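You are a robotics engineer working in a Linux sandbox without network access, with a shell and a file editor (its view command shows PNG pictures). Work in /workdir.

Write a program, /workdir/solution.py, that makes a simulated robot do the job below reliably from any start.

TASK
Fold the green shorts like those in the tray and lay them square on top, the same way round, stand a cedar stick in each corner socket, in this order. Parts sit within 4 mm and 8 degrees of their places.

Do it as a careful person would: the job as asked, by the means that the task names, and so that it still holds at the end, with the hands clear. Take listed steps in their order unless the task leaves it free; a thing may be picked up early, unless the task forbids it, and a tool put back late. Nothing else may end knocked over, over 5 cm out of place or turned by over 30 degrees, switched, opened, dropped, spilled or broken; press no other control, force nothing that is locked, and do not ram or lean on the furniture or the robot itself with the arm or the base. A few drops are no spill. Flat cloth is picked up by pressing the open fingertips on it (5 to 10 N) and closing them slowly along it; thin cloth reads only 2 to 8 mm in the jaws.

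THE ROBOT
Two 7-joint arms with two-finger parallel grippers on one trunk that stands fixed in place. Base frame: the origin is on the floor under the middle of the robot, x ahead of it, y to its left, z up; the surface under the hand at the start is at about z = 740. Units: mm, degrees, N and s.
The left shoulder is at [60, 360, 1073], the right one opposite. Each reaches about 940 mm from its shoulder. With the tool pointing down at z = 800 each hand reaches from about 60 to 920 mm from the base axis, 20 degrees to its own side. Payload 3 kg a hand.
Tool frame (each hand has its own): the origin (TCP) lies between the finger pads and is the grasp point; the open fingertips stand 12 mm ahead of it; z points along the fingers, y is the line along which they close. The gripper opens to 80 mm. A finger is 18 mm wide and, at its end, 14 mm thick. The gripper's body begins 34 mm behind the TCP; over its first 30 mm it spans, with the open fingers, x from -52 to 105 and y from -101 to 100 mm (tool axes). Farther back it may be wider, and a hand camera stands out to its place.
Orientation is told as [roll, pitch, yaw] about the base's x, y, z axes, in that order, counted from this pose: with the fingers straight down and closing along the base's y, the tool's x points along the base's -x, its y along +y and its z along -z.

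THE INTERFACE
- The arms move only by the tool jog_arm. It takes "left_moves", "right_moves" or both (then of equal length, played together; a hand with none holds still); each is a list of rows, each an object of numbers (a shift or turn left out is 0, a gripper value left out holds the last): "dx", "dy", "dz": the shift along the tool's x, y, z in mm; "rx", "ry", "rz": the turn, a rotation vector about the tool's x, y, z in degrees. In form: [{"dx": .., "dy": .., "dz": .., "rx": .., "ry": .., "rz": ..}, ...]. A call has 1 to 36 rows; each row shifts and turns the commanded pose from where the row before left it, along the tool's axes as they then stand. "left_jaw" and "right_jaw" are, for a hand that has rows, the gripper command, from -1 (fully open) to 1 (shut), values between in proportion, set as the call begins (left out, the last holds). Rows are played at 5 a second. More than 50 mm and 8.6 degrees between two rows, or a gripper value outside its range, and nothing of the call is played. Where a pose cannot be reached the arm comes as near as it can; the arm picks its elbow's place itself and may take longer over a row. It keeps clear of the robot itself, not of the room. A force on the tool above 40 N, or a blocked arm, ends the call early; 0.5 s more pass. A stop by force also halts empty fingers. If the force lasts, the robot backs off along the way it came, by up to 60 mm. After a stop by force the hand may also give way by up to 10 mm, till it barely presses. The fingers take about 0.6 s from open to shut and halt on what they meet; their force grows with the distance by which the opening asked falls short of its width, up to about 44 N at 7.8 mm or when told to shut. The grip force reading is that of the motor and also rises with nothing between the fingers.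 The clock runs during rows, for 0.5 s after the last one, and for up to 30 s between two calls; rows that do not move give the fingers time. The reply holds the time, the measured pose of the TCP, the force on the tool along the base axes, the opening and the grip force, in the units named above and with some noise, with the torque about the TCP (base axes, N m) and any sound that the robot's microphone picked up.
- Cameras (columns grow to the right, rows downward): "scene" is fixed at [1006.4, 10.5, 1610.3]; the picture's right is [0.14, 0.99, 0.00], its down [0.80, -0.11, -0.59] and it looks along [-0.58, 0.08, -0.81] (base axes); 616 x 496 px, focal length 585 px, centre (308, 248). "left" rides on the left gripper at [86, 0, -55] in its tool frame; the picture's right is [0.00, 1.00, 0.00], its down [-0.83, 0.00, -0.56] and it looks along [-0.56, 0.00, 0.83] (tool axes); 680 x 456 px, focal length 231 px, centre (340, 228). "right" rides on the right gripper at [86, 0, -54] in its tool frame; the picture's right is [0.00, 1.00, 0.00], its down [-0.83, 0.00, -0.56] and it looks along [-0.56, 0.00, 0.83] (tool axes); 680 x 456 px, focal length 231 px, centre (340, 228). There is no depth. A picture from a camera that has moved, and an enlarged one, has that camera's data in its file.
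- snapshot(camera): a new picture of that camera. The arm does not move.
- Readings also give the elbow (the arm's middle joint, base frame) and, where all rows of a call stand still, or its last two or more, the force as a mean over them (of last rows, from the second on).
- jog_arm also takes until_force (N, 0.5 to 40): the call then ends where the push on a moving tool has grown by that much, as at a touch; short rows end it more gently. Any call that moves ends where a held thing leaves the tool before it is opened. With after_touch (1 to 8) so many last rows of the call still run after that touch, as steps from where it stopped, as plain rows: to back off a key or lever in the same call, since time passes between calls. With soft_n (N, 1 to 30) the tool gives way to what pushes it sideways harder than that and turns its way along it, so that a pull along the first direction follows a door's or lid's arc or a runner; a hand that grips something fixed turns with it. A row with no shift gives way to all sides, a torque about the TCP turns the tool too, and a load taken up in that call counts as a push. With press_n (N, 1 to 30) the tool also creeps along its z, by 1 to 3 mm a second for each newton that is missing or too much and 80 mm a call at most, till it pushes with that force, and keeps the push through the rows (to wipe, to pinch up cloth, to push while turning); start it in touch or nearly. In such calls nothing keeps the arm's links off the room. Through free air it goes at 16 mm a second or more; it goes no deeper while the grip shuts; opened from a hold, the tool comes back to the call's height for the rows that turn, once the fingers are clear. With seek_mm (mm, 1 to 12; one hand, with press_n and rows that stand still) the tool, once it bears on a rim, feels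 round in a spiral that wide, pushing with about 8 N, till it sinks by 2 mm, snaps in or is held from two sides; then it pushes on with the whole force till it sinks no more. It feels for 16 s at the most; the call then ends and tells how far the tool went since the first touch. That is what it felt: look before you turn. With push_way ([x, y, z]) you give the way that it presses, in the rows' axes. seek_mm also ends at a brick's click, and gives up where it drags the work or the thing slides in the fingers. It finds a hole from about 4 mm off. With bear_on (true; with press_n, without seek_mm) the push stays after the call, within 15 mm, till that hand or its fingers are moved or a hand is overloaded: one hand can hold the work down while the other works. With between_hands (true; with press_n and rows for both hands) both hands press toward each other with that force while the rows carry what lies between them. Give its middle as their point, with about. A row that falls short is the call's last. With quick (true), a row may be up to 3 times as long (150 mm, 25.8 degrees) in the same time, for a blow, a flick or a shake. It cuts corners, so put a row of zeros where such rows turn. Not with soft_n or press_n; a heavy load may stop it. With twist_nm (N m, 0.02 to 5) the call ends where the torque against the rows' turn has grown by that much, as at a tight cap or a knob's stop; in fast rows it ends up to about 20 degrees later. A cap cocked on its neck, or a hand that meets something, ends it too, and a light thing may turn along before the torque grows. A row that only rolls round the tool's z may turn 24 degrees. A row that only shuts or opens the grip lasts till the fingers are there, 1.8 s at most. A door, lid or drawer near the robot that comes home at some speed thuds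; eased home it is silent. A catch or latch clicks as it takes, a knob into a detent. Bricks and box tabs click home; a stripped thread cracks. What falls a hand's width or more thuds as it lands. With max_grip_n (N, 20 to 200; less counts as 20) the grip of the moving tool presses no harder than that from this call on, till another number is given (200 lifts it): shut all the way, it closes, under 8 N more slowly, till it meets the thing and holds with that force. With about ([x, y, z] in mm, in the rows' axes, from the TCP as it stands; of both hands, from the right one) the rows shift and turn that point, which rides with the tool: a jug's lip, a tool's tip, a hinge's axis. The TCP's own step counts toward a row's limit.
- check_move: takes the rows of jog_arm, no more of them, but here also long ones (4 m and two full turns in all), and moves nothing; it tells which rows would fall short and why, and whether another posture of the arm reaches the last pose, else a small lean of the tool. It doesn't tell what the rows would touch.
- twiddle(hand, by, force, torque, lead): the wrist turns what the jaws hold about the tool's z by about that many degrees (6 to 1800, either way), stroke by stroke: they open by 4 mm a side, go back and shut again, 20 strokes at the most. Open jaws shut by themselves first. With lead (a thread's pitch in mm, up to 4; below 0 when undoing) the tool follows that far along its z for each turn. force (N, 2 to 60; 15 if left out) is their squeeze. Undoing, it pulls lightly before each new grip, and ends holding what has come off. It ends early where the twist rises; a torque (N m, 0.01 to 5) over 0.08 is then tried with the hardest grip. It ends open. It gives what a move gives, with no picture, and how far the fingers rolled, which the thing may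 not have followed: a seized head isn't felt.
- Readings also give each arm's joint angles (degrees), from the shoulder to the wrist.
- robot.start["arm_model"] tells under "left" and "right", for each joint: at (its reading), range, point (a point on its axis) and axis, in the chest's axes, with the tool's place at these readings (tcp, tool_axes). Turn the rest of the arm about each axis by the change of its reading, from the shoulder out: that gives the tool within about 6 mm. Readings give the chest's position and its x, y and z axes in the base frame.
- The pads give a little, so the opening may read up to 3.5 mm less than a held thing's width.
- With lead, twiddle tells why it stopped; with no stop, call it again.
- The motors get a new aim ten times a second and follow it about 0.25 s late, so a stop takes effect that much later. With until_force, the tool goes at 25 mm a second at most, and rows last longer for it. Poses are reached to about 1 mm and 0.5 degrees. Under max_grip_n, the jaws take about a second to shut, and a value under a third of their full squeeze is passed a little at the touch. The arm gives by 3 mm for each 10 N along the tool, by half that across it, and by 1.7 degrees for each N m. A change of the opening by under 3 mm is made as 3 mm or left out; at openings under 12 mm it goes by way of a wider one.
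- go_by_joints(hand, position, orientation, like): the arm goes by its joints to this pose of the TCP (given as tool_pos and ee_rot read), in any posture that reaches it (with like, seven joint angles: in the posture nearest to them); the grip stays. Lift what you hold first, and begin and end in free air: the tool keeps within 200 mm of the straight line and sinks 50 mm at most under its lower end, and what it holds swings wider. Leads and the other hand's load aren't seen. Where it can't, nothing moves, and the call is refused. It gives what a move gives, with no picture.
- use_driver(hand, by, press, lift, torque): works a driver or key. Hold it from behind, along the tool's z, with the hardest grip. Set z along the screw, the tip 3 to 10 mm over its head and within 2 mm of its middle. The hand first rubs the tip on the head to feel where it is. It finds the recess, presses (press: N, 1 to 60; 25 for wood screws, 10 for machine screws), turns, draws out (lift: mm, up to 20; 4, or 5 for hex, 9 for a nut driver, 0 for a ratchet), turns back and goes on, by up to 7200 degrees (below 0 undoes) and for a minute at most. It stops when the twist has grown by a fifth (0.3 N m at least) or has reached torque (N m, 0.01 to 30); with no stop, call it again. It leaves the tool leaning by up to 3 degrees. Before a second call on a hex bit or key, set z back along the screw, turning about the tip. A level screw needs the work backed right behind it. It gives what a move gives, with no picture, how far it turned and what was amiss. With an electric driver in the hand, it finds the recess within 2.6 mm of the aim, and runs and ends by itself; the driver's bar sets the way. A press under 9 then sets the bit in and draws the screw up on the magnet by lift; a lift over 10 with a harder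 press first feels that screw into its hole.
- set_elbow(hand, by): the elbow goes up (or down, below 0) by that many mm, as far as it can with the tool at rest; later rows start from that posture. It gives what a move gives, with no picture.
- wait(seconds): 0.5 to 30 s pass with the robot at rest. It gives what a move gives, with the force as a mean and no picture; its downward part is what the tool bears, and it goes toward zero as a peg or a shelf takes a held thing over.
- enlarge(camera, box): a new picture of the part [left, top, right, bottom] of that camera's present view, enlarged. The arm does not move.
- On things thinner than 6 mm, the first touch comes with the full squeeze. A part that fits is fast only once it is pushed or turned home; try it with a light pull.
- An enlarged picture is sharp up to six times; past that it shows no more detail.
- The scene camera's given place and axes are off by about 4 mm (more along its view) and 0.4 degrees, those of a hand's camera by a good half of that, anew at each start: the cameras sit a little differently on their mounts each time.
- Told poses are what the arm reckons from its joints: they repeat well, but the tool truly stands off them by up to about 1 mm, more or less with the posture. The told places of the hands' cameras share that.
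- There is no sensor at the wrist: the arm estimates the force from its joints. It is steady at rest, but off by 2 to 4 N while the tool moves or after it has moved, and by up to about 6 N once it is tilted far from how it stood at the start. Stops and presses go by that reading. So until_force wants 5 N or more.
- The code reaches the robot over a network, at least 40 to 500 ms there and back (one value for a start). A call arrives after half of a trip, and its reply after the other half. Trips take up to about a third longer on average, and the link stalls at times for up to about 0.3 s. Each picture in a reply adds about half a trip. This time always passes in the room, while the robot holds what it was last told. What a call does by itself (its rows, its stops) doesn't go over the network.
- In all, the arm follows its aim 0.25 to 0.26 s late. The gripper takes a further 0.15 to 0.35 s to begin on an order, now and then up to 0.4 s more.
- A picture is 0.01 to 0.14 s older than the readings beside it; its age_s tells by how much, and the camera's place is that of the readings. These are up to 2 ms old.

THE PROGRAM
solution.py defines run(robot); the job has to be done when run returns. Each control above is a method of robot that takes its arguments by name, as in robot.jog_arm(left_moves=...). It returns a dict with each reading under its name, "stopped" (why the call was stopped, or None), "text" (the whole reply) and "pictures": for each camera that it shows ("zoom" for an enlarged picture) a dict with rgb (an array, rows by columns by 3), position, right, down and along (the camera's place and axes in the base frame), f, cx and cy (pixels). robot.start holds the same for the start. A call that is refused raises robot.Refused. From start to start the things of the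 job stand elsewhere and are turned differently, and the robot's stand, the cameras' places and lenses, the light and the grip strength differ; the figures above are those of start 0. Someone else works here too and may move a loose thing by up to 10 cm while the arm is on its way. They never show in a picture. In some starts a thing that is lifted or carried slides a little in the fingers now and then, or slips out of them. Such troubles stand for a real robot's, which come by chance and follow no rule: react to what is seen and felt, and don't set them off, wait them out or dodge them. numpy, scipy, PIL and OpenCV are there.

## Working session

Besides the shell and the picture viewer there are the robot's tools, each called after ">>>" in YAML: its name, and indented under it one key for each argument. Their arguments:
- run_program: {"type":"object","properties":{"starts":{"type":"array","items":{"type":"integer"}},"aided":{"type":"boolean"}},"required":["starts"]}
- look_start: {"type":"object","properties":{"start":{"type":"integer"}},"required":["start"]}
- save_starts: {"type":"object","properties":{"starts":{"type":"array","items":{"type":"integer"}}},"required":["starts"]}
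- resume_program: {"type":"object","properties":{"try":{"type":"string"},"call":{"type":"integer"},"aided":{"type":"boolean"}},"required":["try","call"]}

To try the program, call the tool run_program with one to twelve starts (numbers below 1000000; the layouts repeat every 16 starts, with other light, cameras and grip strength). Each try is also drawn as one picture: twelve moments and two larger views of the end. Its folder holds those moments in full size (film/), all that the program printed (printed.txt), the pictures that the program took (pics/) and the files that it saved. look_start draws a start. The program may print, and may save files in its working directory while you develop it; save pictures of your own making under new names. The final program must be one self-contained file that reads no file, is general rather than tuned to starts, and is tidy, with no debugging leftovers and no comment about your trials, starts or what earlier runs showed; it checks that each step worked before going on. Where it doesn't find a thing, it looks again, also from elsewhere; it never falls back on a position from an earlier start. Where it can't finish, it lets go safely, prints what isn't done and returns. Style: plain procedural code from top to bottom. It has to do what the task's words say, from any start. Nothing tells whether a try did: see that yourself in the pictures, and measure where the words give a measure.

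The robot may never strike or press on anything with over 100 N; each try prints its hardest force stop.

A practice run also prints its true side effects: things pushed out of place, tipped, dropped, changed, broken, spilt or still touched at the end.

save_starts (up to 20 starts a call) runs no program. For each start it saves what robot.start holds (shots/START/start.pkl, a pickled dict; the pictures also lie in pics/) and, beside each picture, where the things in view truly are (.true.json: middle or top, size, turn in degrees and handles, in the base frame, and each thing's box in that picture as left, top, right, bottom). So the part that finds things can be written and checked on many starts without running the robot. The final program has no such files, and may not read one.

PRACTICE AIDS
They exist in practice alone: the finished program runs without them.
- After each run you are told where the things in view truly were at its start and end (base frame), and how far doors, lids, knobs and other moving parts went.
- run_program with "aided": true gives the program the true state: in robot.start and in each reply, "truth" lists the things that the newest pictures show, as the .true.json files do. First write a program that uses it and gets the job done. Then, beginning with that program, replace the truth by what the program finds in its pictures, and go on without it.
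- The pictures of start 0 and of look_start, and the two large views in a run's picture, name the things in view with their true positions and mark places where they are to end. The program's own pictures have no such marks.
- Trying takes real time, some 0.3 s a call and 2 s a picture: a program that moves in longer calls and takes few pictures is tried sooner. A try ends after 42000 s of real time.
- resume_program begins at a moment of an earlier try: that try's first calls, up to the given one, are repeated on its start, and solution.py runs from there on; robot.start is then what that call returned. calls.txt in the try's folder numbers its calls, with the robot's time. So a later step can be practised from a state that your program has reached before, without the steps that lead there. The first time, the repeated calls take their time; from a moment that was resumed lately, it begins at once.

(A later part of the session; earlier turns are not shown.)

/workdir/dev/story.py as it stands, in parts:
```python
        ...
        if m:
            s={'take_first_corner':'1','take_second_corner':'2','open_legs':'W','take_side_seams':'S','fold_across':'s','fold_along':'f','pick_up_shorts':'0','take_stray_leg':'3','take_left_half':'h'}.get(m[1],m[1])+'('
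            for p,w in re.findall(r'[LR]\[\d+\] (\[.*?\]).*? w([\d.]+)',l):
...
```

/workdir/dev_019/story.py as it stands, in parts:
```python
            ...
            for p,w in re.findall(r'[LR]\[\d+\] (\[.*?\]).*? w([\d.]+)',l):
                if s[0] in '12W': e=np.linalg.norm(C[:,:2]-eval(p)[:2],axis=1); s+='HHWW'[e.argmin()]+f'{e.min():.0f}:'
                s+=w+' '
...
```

>>> run_program:
  starts: [64,66,67,68,70,71,72,73,75,76,78,79]
  aided: true

```text
start 64: the program ran to its end; ended at 924 s after 413 calls; force stops 0; side effects: none; picture: runs/020_start64/film.png
truly, at the start (base frame, mm): green shorts middle [628.0, 281.0, 765.0], its own corners (two of the hem, then the upper outer ends) [[675.0, 215.0, 741.0], [645.0, 353.0, 741.0], [623.0, 319.0, 773.0], [645.0, 284.0, 750.0]], the middle of its top edge [637.0, 391.0, 751.0], 25% lying open; cedar stick middle [456.0, -48.0, 771.0], turned -107.0 degrees; cedar stick middle [465.0, -102.0, 771.0], turned -147.0 degrees; cedar stick middle [451.0, 175.0, 771.0], turned 14.0 degrees; cedar stick middle [491.0, -277.0, 771.0], turned 28.0 degrees; folded blue shorts middle [736.0, -148.0, 770.0], turned -89.0 degrees; folded beige shorts middle [720.0, -159.0, 754.0], turned -91.0 degrees; storage tray middle [735.0, -150.0, 758.0], turned -90.0 degrees
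truly, at the end (base frame, mm): green shorts middle [724.0, -124.0, 790.0], its own corners (two of the hem, then the upper outer ends) [[786.0, -306.0, 789.0], [769.0, -306.0, 792.0], [870.0, -159.0, 800.0], [869.0, -163.0, 787.0]], the middle of its top edge [875.0, 12.0, 778.0], 30% lying open; cedar stick middle [558.0, -308.0, 777.0], turned 0.0 degrees; cedar stick middle [915.0, -311.0, 777.0], turned -90.0 degrees; cedar stick middle [559.0, -1.0, 777.0], turned 90.0 degrees; cedar stick middle [916.0, -4.0, 777.0], turned 90.0 degrees; folded blue shorts middle [737.0, -155.0, 770.0], turned -90.0 degrees; folded beige shorts middle [721.0, -166.0, 754.0], turned -91.0 degrees; storage tray middle [736.0, -157.0, 758.0], turned -90.0 degrees
The fold has to be started again: the first corner is bunched
missed open_legs right
The fold has to be started again: the shorts do not lie square on the pile
The fold has to be started again: the first corner is bunched
The fold has to be started again: the first corner is bunched

start 66: the program ran to its end; ended at 796 s after 319 calls; force stops 0; side effects: none; picture: runs/020_start66/film.png
truly, at the start (base frame, mm): green shorts middle [731.0, 193.0, 765.0], its own corners (two of the hem, then the upper outer ends) [[780.0, 128.0, 741.0], [746.0, 266.0, 741.0], [726.0, 231.0, 773.0], [749.0, 197.0, 750.0]], the middle of its top edge [738.0, 303.0, 751.0], 25% lying open; cedar stick middle [549.0, 1.0, 771.0], turned 148.0 degrees; cedar stick middle [494.0, 10.0, 771.0], turned -130.0 degrees; cedar stick middle [478.0, -338.0, 771.0], turned -103.0 degrees; cedar stick middle [458.0, -260.0, 771.0], turned 73.0 degrees; folded blue shorts middle [736.0, -248.0, 770.0], turned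 -89.0 degrees; folded beige shorts middle [720.0, -259.0, 754.0], turned -91.0 degrees; storage tray middle [735.0, -250.0, 758.0], turned -90.0 degrees
truly, at the end (base frame, mm): green shorts middle [721.0, -226.0, 790.0], its own corners (two of the hem, then the upper outer ends) [[775.0, -395.0, 790.0], [780.0, -377.0, 796.0], [860.0, -274.0, 802.0], [862.0, -247.0, 784.0]], the middle of its top edge [862.0, -90.0, 798.0], 30% lying open; cedar stick middle [557.0, -98.0, 777.0], turned -90.0 degrees; cedar stick middle [556.0, -404.0, 777.0], turned 0.0 degrees; cedar stick middle [914.0, -97.0, 777.0], turned 180.0 degrees; cedar stick middle [913.0, -405.0, 777.0], turned 180.0 degrees; folded blue shorts middle [735.0, -249.0, 770.0], turned -90.0 degrees; folded beige shorts middle [719.0, -260.0, 754.0], turned -91.0 degrees; storage tray middle [734.0, -251.0, 758.0], turned -90.0 degrees
The fold has to be started again: the first corner is bunched
The fold has to be started again: the second corner is out of reach

start 67: the program ran to its end; ended at 906 s after 375 calls; force stops 0; side effects: none; picture: runs/020_start67/film.png
truly, at the start (base frame, mm): green shorts middle [689.0, 146.0, 765.0], its own corners (two of the hem, then the upper outer ends) [[697.0, 65.0, 741.0], [740.0, 199.0, 741.0], [705.0, 181.0, 773.0], [706.0, 140.0, 750.0]], the middle of its top edge [753.0, 236.0, 751.0], 25% lying open; cedar stick middle [588.0, 4.0, 771.0], turned 108.0 degrees; cedar stick middle [444.0, -179.0, 771.0], turned -70.0 degrees; cedar stick middle [477.0, -462.0, 771.0], turned 144.0 degrees; cedar stick middle [498.0, -401.0, 771.0], turned -67.0 degrees; folded blue shorts middle [736.0, -298.0, 770.0],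 turned -89.0 degrees; folded beige shorts middle [720.0, -309.0, 754.0], turned -91.0 degrees; storage tray middle [735.0, -300.0, 758.0], turned -90.0 degrees
truly, at the end (base frame, mm): green shorts middle [719.0, -271.0, 791.0], its own corners (two of the hem, then the upper outer ends) [[746.0, -437.0, 787.0], [790.0, -438.0, 782.0], [859.0, -311.0, 787.0], [854.0, -307.0, 807.0]], the middle of its top edge [855.0, -130.0, 795.0], 29% lying open; cedar stick middle [558.0, -146.0, 777.0], turned -90.0 degrees; cedar stick middle [559.0, -453.0, 777.0], turned 90.0 degrees; cedar stick middle [915.0, -143.0, 777.0], turned -180.0 degrees; cedar stick middle [916.0, -450.0, 777.0], turned 90.0 degrees; folded blue shorts middle [736.0, -296.0, 770.0], turned -89.0 degrees; folded beige shorts middle [720.0, -307.0, 754.0], turned -90.0 degrees; storage tray middle [736.0, -298.0, 758.0], turned -90.0 degrees
The fold has to be started again: the shorts do not lie square on the pile

start 68: the program ran to its end; ended at 1347 s after 555 calls; force stops 1, the hardest at 40 N; side effects: none; picture: runs/020_start68/film.png
truly, at the start (base frame, mm): green shorts middle [672.0, 314.0, 765.0], its own corners (two of the hem, then the upper outer ends) [[681.0, 233.0, 741.0], [721.0, 369.0, 741.0], [686.0, 349.0, 773.0], [689.0, 308.0, 750.0]], the middle of its top edge [733.0, 405.0, 751.0], 25% lying open; cedar stick middle [413.0, -273.0, 771.0], turned 174.0 degrees; cedar stick middle [450.0, 24.0, 771.0], turned -94.0 degrees; cedar stick middle [431.0, -187.0, 771.0], turned -157.0 degrees; cedar stick middle [403.0, -97.0, 771.0], turned 63.0 degrees; folded blue shorts middle [686.0, -198.0, 770.0], turned -89.0 degrees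; folded beige shorts middle [670.0, -209.0, 754.0], turned -91.0 degrees; storage tray middle [685.0, -200.0, 758.0], turned -90.0 degrees
truly, at the end (base frame, mm): green shorts middle [672.0, -170.0, 791.0], its own corners (two of the hem, then the upper outer ends) [[710.0, -352.0, 792.0], [736.0, -342.0, 792.0], [800.0, -216.0, 786.0], [812.0, -210.0, 812.0]], the middle of its top edge [807.0, -32.0, 788.0], 29% lying open; cedar stick middle [865.0, -48.0, 777.0], turned 180.0 degrees; cedar stick middle [508.0, -46.0, 777.0], turned 0.0 degrees; cedar stick middle [864.0, -355.0, 777.0], turned -90.0 degrees; cedar stick middle [507.0, -353.0, 777.0], turned 180.0 degrees; folded blue shorts middle [686.0, -200.0, 770.0], turned -90.0 degrees; folded beige shorts middle [670.0, -211.0, 754.0], turned -91.0 degrees; storage tray middle [685.0, -201.0, 758.0], turned -90.0 degrees
The fold has to be started again: the side seams are not caught
The fold has to be started again: the side seams are not caught
The fold has to be started again: the cloth slipped from a hand
The fold has to be started again: the shorts do not lie square on the pile

start 70: the program ran to its end; ended at 678 s after 297 calls; force stops 0; side effects: none; picture: runs/020_start70/film.png
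truly, at the start (base frame, mm): green shorts middle [744.0, 178.0, 765.0], its own corners (two of the hem, then the upper outer ends) [[739.0, 97.0, 741.0], [803.0, 223.0, 741.0], [765.0, 211.0, 773.0], [760.0, 170.0, 750.0]], the middle of its top edge [821.0, 257.0, 751.0], 25% lying open; cedar stick middle [514.0, -158.0, 771.0], turned -68.0 degrees; cedar stick middle [526.0, -476.0, 771.0], turned -129.0 degrees; cedar stick middle [543.0, -237.0, 771.0], turned 85.0 degrees; cedar stick middle [542.0, -392.0, 771.0], turned 163.0 degrees
truly, at the end (base frame, mm): green shorts middle [766.0, -269.0, 790.0], its own corners (two of the hem, then the upper outer ends) [[847.0, -423.0, 794.0], [819.0, -439.0, 786.0], [902.0, -318.0, 790.0], [912.0, -273.0, 798.0]], the middle of its top edge [901.0, -125.0, 783.0], 31% lying open; cedar stick middle [604.0, -149.0, 777.0], turned 90.0 degrees; cedar stick middle [962.0, -147.0, 777.0], turned -90.0 degrees; cedar stick middle [606.0, -455.0, 777.0], turned 90.0 degrees; cedar stick middle [960.0, -453.0, 777.0], turned -180.0 degrees; folded blue shorts middle [783.0, -299.0, 770.0], turned -89.0 degrees; folded beige shorts middle [767.0, -310.0, 754.0], turned -90.0 degrees; storage tray middle [782.0, -301.0, 758.0], turned -90.0 degrees
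The fold has to be started again: the first corner is bunched

start 71: the program ran to its end; ended at 600 s after 258 calls; force stops 2, the hardest at 40 N; side effects: none; picture: runs/020_start71/film.png
truly, at the start (base frame, mm): green shorts middle [683.0, 333.0, 765.0], its own corners (two of the hem, then the upper outer ends) [[736.0, 272.0, 741.0], [694.0, 406.0, 741.0], [676.0, 371.0, 773.0], [701.0, 338.0, 750.0]], the middle of its top edge [684.0, 444.0, 751.0], 25% lying open; cedar stick middle [413.0, 158.0, 771.0], turned 158.0 degrees; cedar stick middle [412.0, -39.0, 771.0], turned -1.0 degrees; cedar stick middle [402.0, -188.0, 771.0], turned -20.0 degrees; cedar stick middle [409.0, -292.0, 771.0], turned 178.0 degrees; folded blue shorts middle [686.0, -98.0, 770.0], turned -89.0 degrees; folded beige shorts middle [670.0, -109.0, 754.0], turned -91.0 degrees; storage tray middle [685.0, -100.0, 758.0], turned -90.0 degrees
truly, at the end (base frame, mm): green shorts middle [668.0, -77.0, 789.0], its own corners (two of the hem, then the upper outer ends) [[717.0, -245.0, 779.0], [720.0, -241.0, 804.0], [805.0, -141.0, 790.0], [816.0, -100.0, 789.0]], the middle of its top edge [818.0, 47.0, 796.0], 30% lying open; cedar stick middle [507.0, 52.0, 777.0], turned -90.0 degrees; cedar stick middle [507.0, -255.0, 777.0], turned 90.0 degrees; cedar stick middle [864.0, -260.0, 777.0], turned 89.0 degrees; cedar stick middle [866.0, 47.0, 777.0], turned 176.0 degrees; folded blue shorts middle [686.0, -103.0, 770.0], turned -90.0 degrees; storage tray middle [685.0, -105.0, 758.0], turned -91.0 degrees; folded beige shorts middle [670.0, -114.0, 754.0], turned -91.0 degrees

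start 72: the program ran to its end; ended at 1114 s after 414 calls; force stops 0; side effects: none; picture: runs/020_start72/film.png
truly, at the start (base frame, mm): green shorts middle [745.0, 306.0, 765.0], its own corners (two of the hem, then the upper outer ends) [[739.0, 225.0, 741.0], [804.0, 350.0, 741.0], [766.0, 338.0, 773.0], [760.0, 297.0, 750.0]], the middle of its top edge [823.0, 384.0, 751.0], 25% lying open; cedar stick middle [513.0, -78.0, 771.0], turned 128.0 degrees; cedar stick middle [545.0, -208.0, 771.0], turned 169.0 degrees; cedar stick middle [580.0, 100.0, 771.0], turned -113.0 degrees; cedar stick middle [539.0, -133.0, 771.0], turned 112.0 degrees; folded blue shorts middle [786.0, -198.0, 770.0], turned -89.0 degrees; folded beige shorts middle [770.0, -209.0, 754.0], turned -91.0 degrees; storage tray middle [785.0, -200.0, 758.0], turned -90.0 degrees
truly, at the end (base frame, mm): green shorts middle [609.0, 298.0, 742.0], its own corners (two of the hem, then the upper outer ends) [[871.0, 38.0, 753.0], [795.0, 580.0, 754.0], [439.0, 428.0, 670.0], [447.0, 140.0, 693.0]], the middle of its top edge [444.0, 284.0, 705.0], 73% lying open; cedar stick middle [595.0, -461.0, 771.0], turned -180.0 degrees; cedar stick middle [734.0, -455.0, 771.0], turned 90.0 degrees; cedar stick middle [524.0, -464.0, 771.0], turned -90.0 degrees; cedar stick middle [664.0, -458.0, 771.0], turned 90.0 degrees; folded blue shorts middle [786.0, -198.0, 770.0], turned -89.0 degrees; folded beige shorts middle [771.0, -209.0, 754.0], turned -91.0 degrees; storage tray middle [786.0, -200.0, 758.0], turned -90.0 degrees
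missed open_legs right
The fold has to be started again: the cloth slipped from a hand
The fold has to be started again: the cloth slipped from a hand
The fold has to be started again: the shorts do not lie evenly doubled
The fold has to be started again: the shorts do not lie flat
The fold has to be started again: the shorts do not lie flat
Not done: the shorts do not lie neatly folded on the pile.
Not done: 4 of the sockets have no stick.

start 73: the program ran to its end; ended at 738 s after 323 calls; force stops 1, the hardest at 45 N; side effects: none; picture: runs/020_start73/film.png
truly, at the start (base frame, mm): green shorts middle [463.0, 287.0, 765.0], its own corners (two of the hem, then the upper outer ends) [[503.0, 216.0, 741.0], [488.0, 356.0, 741.0], [463.0, 325.0, 773.0], [481.0, 288.0, 750.0]], the middle of its top edge [485.0, 395.0, 751.0], 25% lying open; cedar stick middle [282.0, -164.0, 771.0], turned -129.0 degrees; cedar stick middle [252.0, -71.0, 771.0], turned -87.0 degrees; cedar stick middle [262.0, 116.0, 771.0], turned -14.0 degrees; cedar stick middle [236.0, -267.0, 771.0], turned 46.0 degrees; folded blue shorts middle [536.0, -148.0, 770.0], turned -89.0 degrees; folded beige shorts middle [520.0, -159.0, 754.0], turned -91.0 degrees; storage tray middle [535.0, -150.0, 758.0], turned -90.0 degrees
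truly, at the end (base frame, mm): green shorts middle [528.0, -131.0, 789.0], its own corners (two of the hem, then the upper outer ends) [[562.0, -304.0, 796.0], [584.0, -313.0, 787.0], [665.0, -177.0, 784.0], [665.0, -150.0, 809.0]], the middle of its top edge [667.0, 7.0, 793.0], 29% lying open; cedar stick middle [712.0, -310.0, 777.0], turned -1.0 degrees; cedar stick middle [357.0, -304.0, 777.0], turned -180.0 degrees; cedar stick middle [360.0, 3.0, 777.0], turned -91.0 degrees; cedar stick middle [719.0, -3.0, 777.0], turned -1.0 degrees; folded blue shorts middle [538.0, -152.0, 770.0], turned -90.0 degrees; storage tray middle [537.0, -154.0, 758.0], turned -91.0 degrees; folded beige shorts middle [522.0, -164.0, 754.0], turned -92.0 degrees
The fold has to be started again: the side seams are not caught

start 75: the program ran to its end; ended at 600 s after 275 calls; force stops 0; side effects: none; picture: runs/020_start75/film.png
truly, at the start (base frame, mm): green shorts middle [556.0, 377.0, 765.0], its own corners (two of the hem, then the upper outer ends) [[611.0, 317.0, 741.0], [565.0, 450.0, 741.0], [547.0, 414.0, 773.0], [573.0, 382.0, 750.0]], the middle of its top edge [553.0, 487.0, 751.0], 25% lying open; cedar stick middle [308.0, -240.0, 771.0], turned 68.0 degrees; cedar stick middle [409.0, 78.0, 771.0], turned -10.0 degrees; cedar stick middle [332.0, -163.0, 771.0], turned -84.0 degrees; cedar stick middle [301.0, -25.0, 771.0], turned 142.0 degrees; folded blue shorts middle [586.0, -148.0, 770.0], turned -89.0 degrees; folded beige shorts middle [570.0, -159.0, 754.0], turned -91.0 degrees; storage tray middle [585.0, -150.0, 758.0], turned -90.0 degrees
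truly, at the end (base frame, mm): green shorts middle [577.0, -124.0, 790.0], its own corners (two of the hem, then the upper outer ends) [[624.0, -292.0, 795.0], [623.0, -286.0, 805.0], [709.0, -159.0, 833.0], [710.0, -154.0, 798.0]], the middle of its top edge [727.0, 12.0, 787.0], 30% lying open; cedar stick middle [767.0, -1.0, 777.0], turned -2.0 degrees; cedar stick middle [408.0, 1.0, 777.0], turned -90.0 degrees; cedar stick middle [767.0, -307.0, 777.0], turned -90.0 degrees; cedar stick middle [408.0, -306.0, 777.0], turned 90.0 degrees; folded blue shorts middle [588.0, -152.0, 770.0], turned -89.0 degrees; storage tray middle [588.0, -154.0, 758.0], turned -90.0 degrees; folded beige shorts middle [573.0, -163.0, 754.0], turned -91.0 degrees

start 76: the program ran to its end; ended at 1120 s after 461 calls; force stops 0; side effects: none; picture: runs/020_start76/film.png
truly, at the start (base frame, mm): green shorts middle [681.0, 309.0, 765.0], its own corners (two of the hem, then the upper outer ends) [[699.0, 230.0, 741.0], [724.0, 369.0, 741.0], [692.0, 346.0, 773.0], [699.0, 306.0, 750.0]], the middle of its top edge [732.0, 407.0, 751.0], 25% lying open; cedar stick middle [536.0, -179.0, 771.0], turned -34.0 degrees; cedar stick middle [495.0, -247.0, 771.0], turned 117.0 degrees; cedar stick middle [534.0, -57.0, 771.0], turned 56.0 degrees; cedar stick middle [490.0, 107.0, 771.0], turned 56.0 degrees; folded blue shorts middle [786.0, -98.0, 770.0], turned -89.0 degrees; folded beige shorts middle [770.0, -109.0, 754.0], turned -91.0 degrees; storage tray middle [785.0, -100.0, 758.0], turned -90.0 degrees
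truly, at the end (base frame, mm): green shorts middle [769.0, -82.0, 791.0], its own corners (two of the hem, then the upper outer ends) [[793.0, -269.0, 779.0], [825.0, -255.0, 787.0], [911.0, -115.0, 788.0], [912.0, -134.0, 794.0]], the middle of its top edge [908.0, 49.0, 800.0], 30% lying open; cedar stick middle [958.0, -257.0, 777.0], turned 89.0 degrees; cedar stick middle [961.0, 49.0, 777.0], turned 179.0 degrees; cedar stick middle [642.0, -441.0, 754.0], turned 108.0 degrees; cedar stick middle [735.0, -454.0, 754.0], turned 0.0 degrees; folded blue shorts middle [782.0, -101.0, 770.0], turned -90.0 degrees; folded beige shorts middle [766.0, -112.0, 754.0], turned -91.0 degrees; storage tray middle [782.0, -102.0, 758.0], turned -91.0 degrees
The fold has to be started again: the shorts do not lie square on the pile
Not done: 2 of the sockets have no stick.

start 78: the program ran to its end; ended at 1302 s after 579 calls; force stops 1, the hardest at 40 N; side effects: none; picture: runs/020_start78/film.png
truly, at the start (base frame, mm): green shorts middle [569.0, 223.0, 765.0], its own corners (two of the hem, then the upper outer ends) [[581.0, 142.0, 741.0], [617.0, 279.0, 741.0], [583.0, 259.0, 773.0], [586.0, 218.0, 750.0]], the middle of its top edge [628.0, 316.0, 751.0], 25% lying open; cedar stick middle [447.0, -145.0, 771.0], turned 115.0 degrees; cedar stick middle [392.0, -155.0, 771.0], turned 10.0 degrees; cedar stick middle [451.0, -231.0, 771.0], turned -74.0 degrees; cedar stick middle [428.0, -301.0, 771.0], turned -135.0 degrees; folded blue shorts middle [686.0, -298.0, 770.0], turned -89.0 degrees; folded beige shorts middle [670.0, -309.0, 754.0], turned -91.0 degrees; storage tray middle [685.0, -300.0, 758.0], turned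 -90.0 degrees
truly, at the end (base frame, mm): green shorts middle [661.0, -264.0, 788.0], its own corners (two of the hem, then the upper outer ends) [[742.0, -441.0, 786.0], [685.0, -448.0, 783.0], [808.0, -295.0, 809.0], [806.0, -297.0, 787.0]], the middle of its top edge [808.0, -122.0, 778.0], 31% lying open; cedar stick middle [866.0, -444.0, 777.0], turned -92.0 degrees; cedar stick middle [508.0, -451.0, 777.0], turned -89.0 degrees; cedar stick middle [504.0, -143.0, 777.0], turned 90.0 degrees; cedar stick middle [860.0, -137.0, 777.0], turned 1.0 degrees; folded blue shorts middle [685.0, -291.0, 770.0], turned -88.0 degrees; folded beige shorts middle [670.0, -302.0, 754.0], turned -90.0 degrees; storage tray middle [685.0, -293.0, 758.0], turned -89.0 degrees
The fold has to be started again: the shorts do not lie square on the pile
The fold has to be started again: the shorts do not lie square on the pile

start 79: the program ran to its end; ended at 530 s after 243 calls; force stops 1, the hardest at 40 N; side effects: none; picture: runs/020_start79/film.png
truly, at the start (base frame, mm): green shorts middle [537.0, 290.0, 765.0], its own corners (two of the hem, then the upper outer ends) [[555.0, 211.0, 741.0], [580.0, 350.0, 741.0], [548.0, 327.0, 773.0], [555.0, 287.0, 750.0]], the middle of its top edge [588.0, 388.0, 751.0], 25% lying open; cedar stick middle [353.0, 115.0, 771.0], turned -119.0 degrees; cedar stick middle [356.0, 29.0, 771.0], turned 131.0 degrees; cedar stick middle [338.0, -95.0, 771.0], turned 128.0 degrees; cedar stick middle [396.0, -305.0, 771.0], turned 8.0 degrees; folded blue shorts middle [636.0, -148.0, 770.0], turned -89.0 degrees; folded beige shorts middle [620.0, -159.0, 754.0], turned -91.0 degrees; storage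 tray middle [635.0, -150.0, 758.0], turned -90.0 degrees
truly, at the end (base frame, mm): green shorts middle [622.0, -126.0, 789.0], its own corners (two of the hem, then the upper outer ends) [[681.0, -308.0, 781.0], [714.0, -296.0, 792.0], [763.0, -165.0, 803.0], [756.0, -152.0, 796.0]], the middle of its top edge [763.0, 16.0, 791.0], 30% lying open; cedar stick middle [459.0, 1.0, 777.0], turned 179.0 degrees; cedar stick middle [457.0, -306.0, 777.0], turned 0.0 degrees; cedar stick middle [814.0, -313.0, 777.0], turned -1.0 degrees; cedar stick middle [819.0, -6.0, 777.0], turned 89.0 degrees; folded blue shorts middle [637.0, -155.0, 770.0], turned -90.0 degrees; storage tray middle [636.0, -157.0, 758.0], turned -91.0 degrees; folded beige shorts middle [621.0, -167.0, 754.0], turned -92.0 degrees
```

```bash
cd /workdir; sed -i "s/'pick_up_shorts':'0'/'pick_up_shorts':'0','take_stray_leg':'3','take_left_half':'h'/; s/in '12W'/in '123W'/" dev/story.py; python dev/story.py runs/020_start* 2>&1 | cut -c1-260; python dev/packs.py tmp/a.png 6 300 inspect_fold runs/020_start*
```

```text
64: 0(6.8) 1(H19:6.5) X corner is bunched
    1(H22:4.7) 2(H25:5.8) sp603 wa367,175 W(W23:6.5 W28:8.6) W(W30:4.3) ar207 S(2.9 3.6) sp534 db10,254,252,256,190,196 h(2.9) h(2.9) NEAT24,23,-2,-1,28,71 X on the pile
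    0(4.0) 1(H26:7.2) X corner is bunched
    0(4.0) 1(H23:8.3) X corner is bunched
    1(H26:3.2) 2(H22:4.3) sp602 wa351,179 W(W33:6.8 W29:4.3) sp319 ar206 S(4.0 3.2) sp532 db12,262,248,264,180,192 h(2.5) h(9.0) NEAT-2,7,8,15,25,0
66: 0(7.6) 1(H20:7.2) X corner is bunched
    1(H44:6.8) X out of reach
    1(H24:6.1) 2(W29:4.6) sp604 wa42,139 3(H17:4.2) sp604 wa360,154 W(W26:4.9 W23:8.0) ar205 S(4.2 4.2) sp532 db4,254,240,260,184,184 h(3.0) h(4.9) NEAT5,7,-1,15,15,53
67: 0(8.6) 1(H31:4.3) 2(H52:7.0) sp563 sp587 wa332,123 2(H39:4.3) sp576 sp594 wa354,121 2(H23:3.1) sp604 wa314,156 W(W50:8.6 W24:3.9) sp289 sp291 ar188 S(3.1 6.2) sp533 db10,262,254,258,190,190 h(3.1) h(2.3) NEAT11,10,3,22,22,0 X on the pile
    0(3.1) 1(H24:4.3) 2(H18:4.7) sp604 wa365,177 W(W16:3.1 W22:7.0) ar216 S(4.7 3.5) sp534 db12,252,246,258,184,190 h(3.1) h(3.1) NEAT13,10,-5,12,22,39
68: 1(H28:3.1) 2(H26:5.5) sp581 wa451,86 2(H20:5.3) sp605 wa322,156 W(W44:8.1 W28:6.8) sp303 sp305 sp305 ar189 S(4.4 3.7) sp477 sp483 sp484 X are not caught
    1(H14:4.8) 2(H21:7.7) sp600 sp605 wa351,167 W(W28:7.5 W25:3.5) sp325 sp330 ar189 S(4.2 4.4) sp489 sp493 X are not caught
    1(H23:4.0) 2(H11:8.1) sp605 wa352,165 W(W21:6.2 W40:7.0) sp330 sp332 ar203 S(3.1 4.4) sp509 X from a hand
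    1(H17:4.2) 2(H31:5.3) sp602 wa241,132 3(H24:2.9) sp605 wa355,167 W(W20:5.3 W29:7.7) ar207 S(3.5 2.6) sp515 sp519 sp521 db-2,244,231,254,180,196 h(2.9) h(4.0) NEAT2,-4,-4,20,32,42 X on the pile
    0(5.7) 1(H31:3.3) 2(H12:7.9) sp603 wa359,177 W(W17:6.6 W32:7.9) ar206 S(2.2 4.0) sp520 sp525 db6,244,247,246,192,194 h(2.4) h(4.2) NEAT6,8,2,12,24,123
70: 0(7.7) 1(H16:7.8) X corner is bunched
    1(W20:5.0) 2(H21:6.5) sp604 wa53,135 3(H20:3.2) 2(H39:5.9) sp605 wa331,155 W(W14:4.7 W26:6.4) sp302 sp303 sp303 ar196 S(2.9 4.2) sp530 sp534 db0,246,243,251,184,182 h(2.4) h(2.4) NEAT12,5,4,17,21,62
71: 0(7.0) 1(H25:24.6) 2(H67:11.3) sp580 sp601 wa353,148 W(W26:7.8 W28:4.7) ar210 S(4.7 5.5) sp524 db12,264,254,266,196,180 h(2.3) h(9.4) NEAT8,-3,0,11,24,46
72: 0(9.9) 1(H19:4.1) 2(H24:4.1) sp605 wa326,179 W(W25:7.1 W21:0.0) W(W21:8.5) sp311 X from a hand
    1(H32:5.1) 2(H20:6.2) sp605 wa329,167 W(W22:4.8 W9:7.4) sp313 X from a hand
    1(H14:4.8) 2(H26:3.5) sp605 wa351,181 W(W3:7.6 W25:4.6) ar184 S(4.1 8.7) sp513 sp518 sp521 db-4,230,226,234,184,194 s(3.9) sp517 sp521 sp522 db-4,232,232,234,184,194 s(3.9) sp523 sp525 sp526 db-2,234,232,236,176,196 X lie evenly doubled
    1(H25:5.1) 2(H104:7.4) sp552 sp583 wa339,141 W(W12:8.3 W22:4.8) sp323 sp326 sp331 ar139 X not lie flat
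    0(5.3) 1(W25:6.2) 2(H23:5.3) sp602 wa258,128 3(H23:5.8) 2(H22:4.6) sp604 wa304,154 W(W31:7.6 W9:7.4) sp289 sp291 sp293 ar166 X not lie flat
73: 0(8.7) 1(H27:5.0) 2(H16:6.2) sp518 sp605 wa308,144 W(W37:8.4 W8:7.0) sp280 sp284 sp286 ar179 S(4.8 6.4) sp441 sp469 sp474 X are not caught
    1(H22:25.8) 2(H32:5.3) sp604 wa349,155 W(W19:7.6 W31:5.6) sp319 sp320 ar206 S(3.9 6.4) sp531 sp533 db10,253,242,252,188,186 h(2.8) h(12.3) NEAT6,11,4,5,13,20
75: 0(8.1) 1(H22:4.8) 2(H11:4.4) sp600 wa348,167 W(W33:6.0 W24:3.9) sp319 ar200 S(3.2 2.8) sp521 db4,266,239,258,186,194 s(3.7) sp515 db14,266,264,257,180,196 h(3.0) h(3.2) NEAT8,-4,6,12,19,15
76: 0(7.5) 1(H23:6.0) 2(H18:8.1) sp604 wa348,172 W(W34:6.6 W26:7.2) sp319 ar193 S(3.3 3.0) sp533 db16,266,260,262,192,192 h(2.7) h(2.7) NEAT8,26,14,18,26,0 X on the pile
    0(2.7) 1(H21:3.3) 2(H23:2.7) sp604 wa362,176 W(W25:8.1 W21:8.4) ar203 S(3.0 2.4) sp534 db12,250,254,256,188,196 h(2.7) h(3.0) NEAT8,18,0,4,20,21
78: 0(8.2) 1(H24:10.9) 2(W28:4.4) sp584 sp601 wa16,138 3(H21:3.1) sp602 wa353,154 W(W24:4.1 W25:5.8) ar200 S(3.7 3.4) sp522 db12,242,234,246,190,192 h(3.1) h(4.4) NEAT3,5,-3,23,27,24 X on the pile
    0(3.7) 1(H29:4.4) 2(H21:3.1) sp604 wa363,180 W(W20:6.1 W26:4.8) ar205 S(3.1 4.4) sp532 db10,240,201,242,186,196 s(3.7) sp532 db6,244,211,242,178,196 s(3.7) sp528 db10,244,248,242,168,200 h(2.4) h(2.4) NEAT8,-9,10,31,33,52 X on the pile
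    0(4.8) 1(H25:4.1) 2(H25:4.4) sp604 wa338,170 W(W30:5.1 W24:7.8) sp309 ar211 S(2.4 4.1) sp531 db6,254,250,252,184,184 h(3.7) h(2.4) NEAT21,15,-3,13,27,39
79: 0(8.2) 1(H23:4.3) 2(H19:3.1) sp573 sp596 sp603 wa322,146 W(W35:7.0 W15:3.9) sp298 sp300 ar196 S(4.7 2.7) sp520 sp527 db2,252,238,246,190,196 h(3.1) h(3.9) NEAT8,4,-2,18,28,54Traceback (most recent call last):
  File "/workdir/dev/packs.py", line 7, in <module>
    t,i=tg.split(':'); ps=pics(d,t)
    ^^^
ValueError: not enough values to unpack (expected 2, got 1)
```

View /workdir/tmp/a.png

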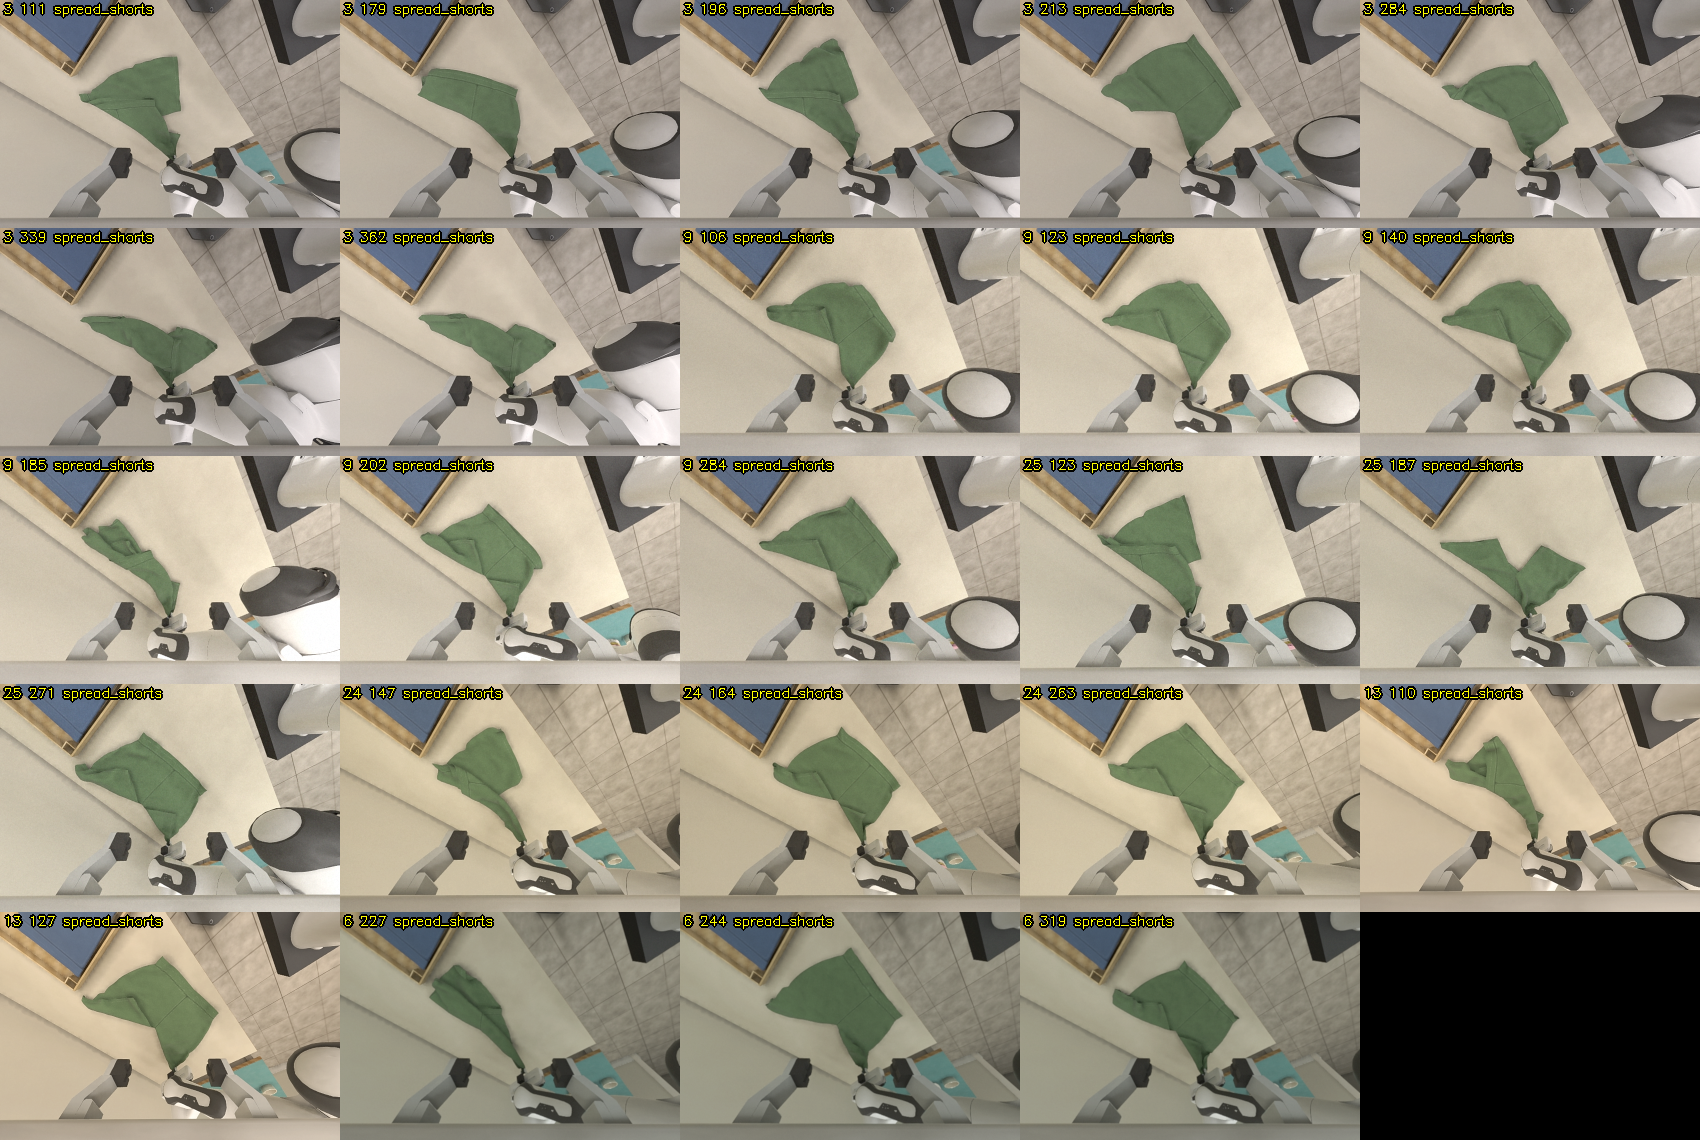

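```bash
cd /workdir && python dev/packs.py tmp/a.png 4 400 inspect_fold:-1 runs/020_start* && echo ok; grep -n "# stick\|# plan\|# probe\|STOP\|!!" runs/020_start76/log.txt | awk -F: '$1>330' | cut -c1-210 | tail -70
```

```text
64 334 inspect_fold blue [264. 300.] green [-132. -158.] [138. 166.] [270. 324.] None
66 240 inspect_fold blue [266. 302.] green [-136. -160.] [132. 164.] [268. 324.] None
67 296 inspect_fold blue [264. 302.] green [-146. -160.] [128. 162.] [274. 322.] None
68 476 inspect_fold blue [264. 300.] green [-138. -156.] [134. 162.] [272. 318.] None
70 210 inspect_fold blue [264. 300.] green [-146. -156.] [134. 168.] [280. 324.] None
71 160 inspect_fold blue [262. 298.] green [-140. -146.] [132. 160.] [272. 306.] None
73 239 inspect_fold blue [262. 298.] green [-136. -160.] [134. 156.] [270. 316.] None
75 173 inspect_fold blue [264. 298.] green [-138. -146.] [140. 162.] [278. 308.] None
76 258 inspect_fold blue [264. 300.] green [-140. -166.] [132. 154.] [272. 320.] None
78 398 inspect_fold blue [266. 298.] green [-156. -164.] [128. 162.] [284. 326.] None
79 164 inspect_fold blue [264. 298.] green [-140. -154.] [130. 168.] [270. 322.] None
ok
332:288 t=696.9 jog_arm <set_stick_down> {'until_force': 6} | R[36] [668.5, -454.2, 790.7] [-0.4, 13.9, 179.0] F[3.1, 0.5, -3.3] w27.9 q[-59, 51, 48, 114, -70, 30, -143] STOP stopped in row 25 (right hand): the
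340:# stick [668.0, -456.3, 770.9] -1.6 1.0 [([665.0, -453.0, 771.0], -1.0)]
341:# plan 11.1 28.0 [668.0, -456.3, 790.9, 88.4, -0.4, -14.0] [879.3, -361.8, 837.0, 189.4, 13.8, 2.3]
354:304 t=729.0 jog_arm <feel_into_socket> {'until_force': 7} | R[10] [878.4, -314.8, 824.0] [-0.1, 14.0, -170.7] F[0.5, 0.2, -0.9] w27.9 q[-24, 75, 51, 57, -58, 54, -166] STOP stopped in row 5 (right hand): th
355:# probe [0.0, 0.0] -3.0
357:306 t=732.0 jog_arm <feel_into_socket> {'until_force': 7} | R[10] [880.4, -312.8, 826.1] [0.0, 14.2, -170.2] F[0.5, 1.0, -0.5] w27.9 q[-23, 75, 51, 56, -57, 54, -166] STOP stopped in row 5 (right hand): the
358:# probe [2.6, 0.0] -0.9
361:# probe [-2.6, 0.0] -27.3
369:# stick [526.7, -456.7, 770.9] -0.8 1.0 [([524.0, -454.0, 771.0], 90.0)]
370:# plan 11.0 28.0 [526.7, -456.7, 790.9, 89.2, -0.2, -14.0] [462.4, -26.4, 837.0, 189.4, 13.8, 2.3]
374:318 t=757.5 jog_arm <carry_stick> {} | R[17] [524.0, -402.4, 837.4] [-0.1, 14.1, 106.3] F[1.5, -1.1, -1.3] w0.0 q[-43, 16, 36, 142, -52, 28, -66] STOP stopped in row 5 (right hand): the held thing left the 
382:# stick [568.5, -461.7, 753.9] -176.2 0.0 [([571.0, -459.0, 754.0], 88.0)]
383:# plan 66.0 28.0 [568.5, -461.7, 758.0, 177.4, -0.0, 0.0] [735.0, -457.0, 770.0, 90.0, -0.0, -0.0]
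388:329 t=789.5 jog_arm <set_stick_down> {'until_force': 6} | R[9] [735.4, -456.7, 758.6] [-0.1, 0.0, 90.1] F[0.3, 0.8, -0.6] w27.9 q[-38, 57, 35, 90, -42, 46, -74] STOP stopped in row 9 (right hand): the force
396:# stick [738.3, -461.8, 753.9] 90.1 0.0 [([735.0, -459.0, 754.0], 0.0)]
399:# stick [732.3, -461.5, 753.9] 89.8 0.0 [([735.0, -459.0, 754.0], 0.0)]
400:# plan 22.3 28.0 [732.3, -481.5, 758.0, -90.2, 0.1, 38.0] [735.0, -457.0, 803.0, -90.0, 0.0, -38.0]
404:341 t=819.0 jog_arm <carry_stick> {} | R[18] [731.9, -481.4, 871.1] [-0.2, 37.6, -90.1] F[1.0, 1.3, -1.8] w0.0 q[-41, 49, 29, 84, 15, 64, 63] STOP stopped in row 5 (right hand): the held thing left the tool
412:# stick [736.0, -464.4, 753.9] 87.5 0.0 [([733.0, -462.0, 754.0], -2.0)]
415:# stick [730.0, -464.3, 753.9] 93.8 0.0 [([733.0, -462.0, 754.0], -2.0)]
416:# plan 58.5 28.0 [730.0, -464.3, 758.0, -92.5, -0.0, -0.0] [735.0, -457.0, 770.0, -90.0, -0.0, 0.0]
421:354 t=852.2 jog_arm <set_stick_down> {'until_force': 6} | R[9] [735.3, -456.9, 757.6] [-0.3, -0.2, -90.0] F[0.9, 0.8, -1.9] w27.9 q[-23, 51, 17, 92, -21, 40, 94] STOP stopped in row 9 (right hand): the forc
429:# stick [737.7, -456.6, 753.9] 89.8 0.0 [([735.0, -454.0, 754.0], 0.0)]
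432:# stick [731.7, -456.7, 753.9] 89.7 0.0 [([735.0, -454.0, 754.0], 0.0)]
433:# plan 58.3 28.0 [731.7, -456.7, 758.0, -90.3, -0.0, -0.0] [735.0, -457.0, 770.0, -90.0, -0.0, 0.0]
438:367 t=884.3 jog_arm <set_stick_down> {'until_force': 6} | R[8] [735.6, -457.0, 757.7] [0.1, -0.4, -89.9] F[1.1, 0.7, -0.3] w27.9 q[-23, 51, 17, 92, -21, 39, 94] STOP stopped in row 8 (right hand): the force
446:# stick [738.0, -456.3, 753.9] 96.4 0.0 [([735.0, -454.0, 754.0], 0.0)]
449:# stick [732.1, -456.5, 753.9] -90.0 0.0 [([735.0, -454.0, 754.0], 0.0)]
450:# plan 58.3 28.0 [732.1, -456.5, 758.0, -90.0, -0.0, -0.0] [735.0, -457.0, 770.0, -90.0, -0.0, 0.0]
455:380 t=917.7 jog_arm <set_stick_down> {'until_force': 6} | R[9] [736.1, -457.2, 758.8] [0.2, -0.1, -90.1] F[3.6, 1.9, 0.4] w27.9 q[-24, 51, 17, 92, -21, 39, 94] STOP stopped in row 9 (right hand): the force 
463:# stick [737.8, -456.7, 753.9] 95.9 0.0 [([735.0, -454.0, 754.0], 0.0)]
466:# stick [731.9, -456.5, 753.9] 89.6 0.0 [([735.0, -454.0, 754.0], 0.0)]
467:# plan 58.3 28.0 [731.9, -456.5, 758.0, -90.4, -0.0, -0.0] [735.0, -457.0, 770.0, -90.0, -0.0, 0.0]
472:393 t=949.3 jog_arm <set_stick_down> {'until_force': 6} | R[8] [735.3, -456.7, 757.8] [-0.2, -0.1, -90.0] F[3.0, 0.0, -0.4] w27.9 q[-23, 51, 17, 92, -21, 40, 94] STOP stopped in row 8 (right hand): the forc
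480:# stick [737.8, -456.7, 753.9] 96.0 0.0 [([735.0, -454.0, 754.0], 0.0)]
483:# stick [732.2, -456.4, 753.9] 89.8 0.0 [([735.0, -454.0, 754.0], 0.0)]
484:# plan 58.3 28.0 [732.2, -456.4, 758.0, -90.2, -0.0, -0.0] [735.0, -457.0, 770.0, -90.0, -0.0, 0.0]
489:406 t=981.1 jog_arm <set_stick_down> {'until_force': 6} | R[8] [735.1, -457.1, 757.5] [-0.1, -0.2, -90.3] F[2.0, 1.9, 0.6] w27.9 q[-23, 51, 17, 92, -21, 40, 94] STOP stopped in row 8 (right hand): the force
497:# stick [737.7, -456.4, 753.9] -90.3 0.0 [([735.0, -454.0, 754.0], 0.0)]
500:# stick [731.7, -456.5, 753.9] 89.5 0.0 [([735.0, -454.0, 754.0], 0.0)]
501:# plan 58.3 28.0 [731.7, -456.5, 758.0, -90.5, -0.0, -0.0] [735.0, -457.0, 770.0, -90.0, -0.0, 0.0]
514:# stick [738.3, -457.6, 753.9] 90.1 0.0 [([736.0, -455.0, 754.0], 0.0)]
517:# stick [732.7, -457.6, 753.9] 96.2 0.0 [([736.0, -455.0, 754.0], 0.0)]
518:# plan 58.3 28.0 [732.7, -457.6, 758.0, -90.1, -0.0, -0.0] [735.0, -457.0, 770.0, -90.0, -0.0, 0.0]
523:432 t=1047.2 jog_arm <set_stick_down> {'until_force': 6} | R[9] [735.5, -456.7, 757.7] [-0.1, 0.1, -90.2] F[1.3, 1.2, -1.9] w27.9 q[-25, 51, 19, 91, -23, 40, 95] STOP stopped in row 9 (right hand): the forc
531:# stick [737.8, -456.9, 753.9] 89.7 0.0 [([735.0, -454.0, 754.0], 0.0)]
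534:# stick [732.3, -456.7, 753.9] 96.1 0.0 [([735.0, -454.0, 754.0], 0.0)]
535:# plan 58.3 28.0 [732.3, -456.7, 758.0, -90.3, -0.0, -0.0] [735.0, -457.0, 770.0, -90.0, -0.0, 0.0]
540:445 t=1080.5 jog_arm <set_stick_down> {'until_force': 6} | R[8] [735.9, -456.8, 758.0] [0.1, 0.0, -90.0] F[1.1, 1.2, -0.9] w27.9 q[-26, 51, 20, 91, -24, 40, 96] STOP stopped in row 8 (right hand): the force
```

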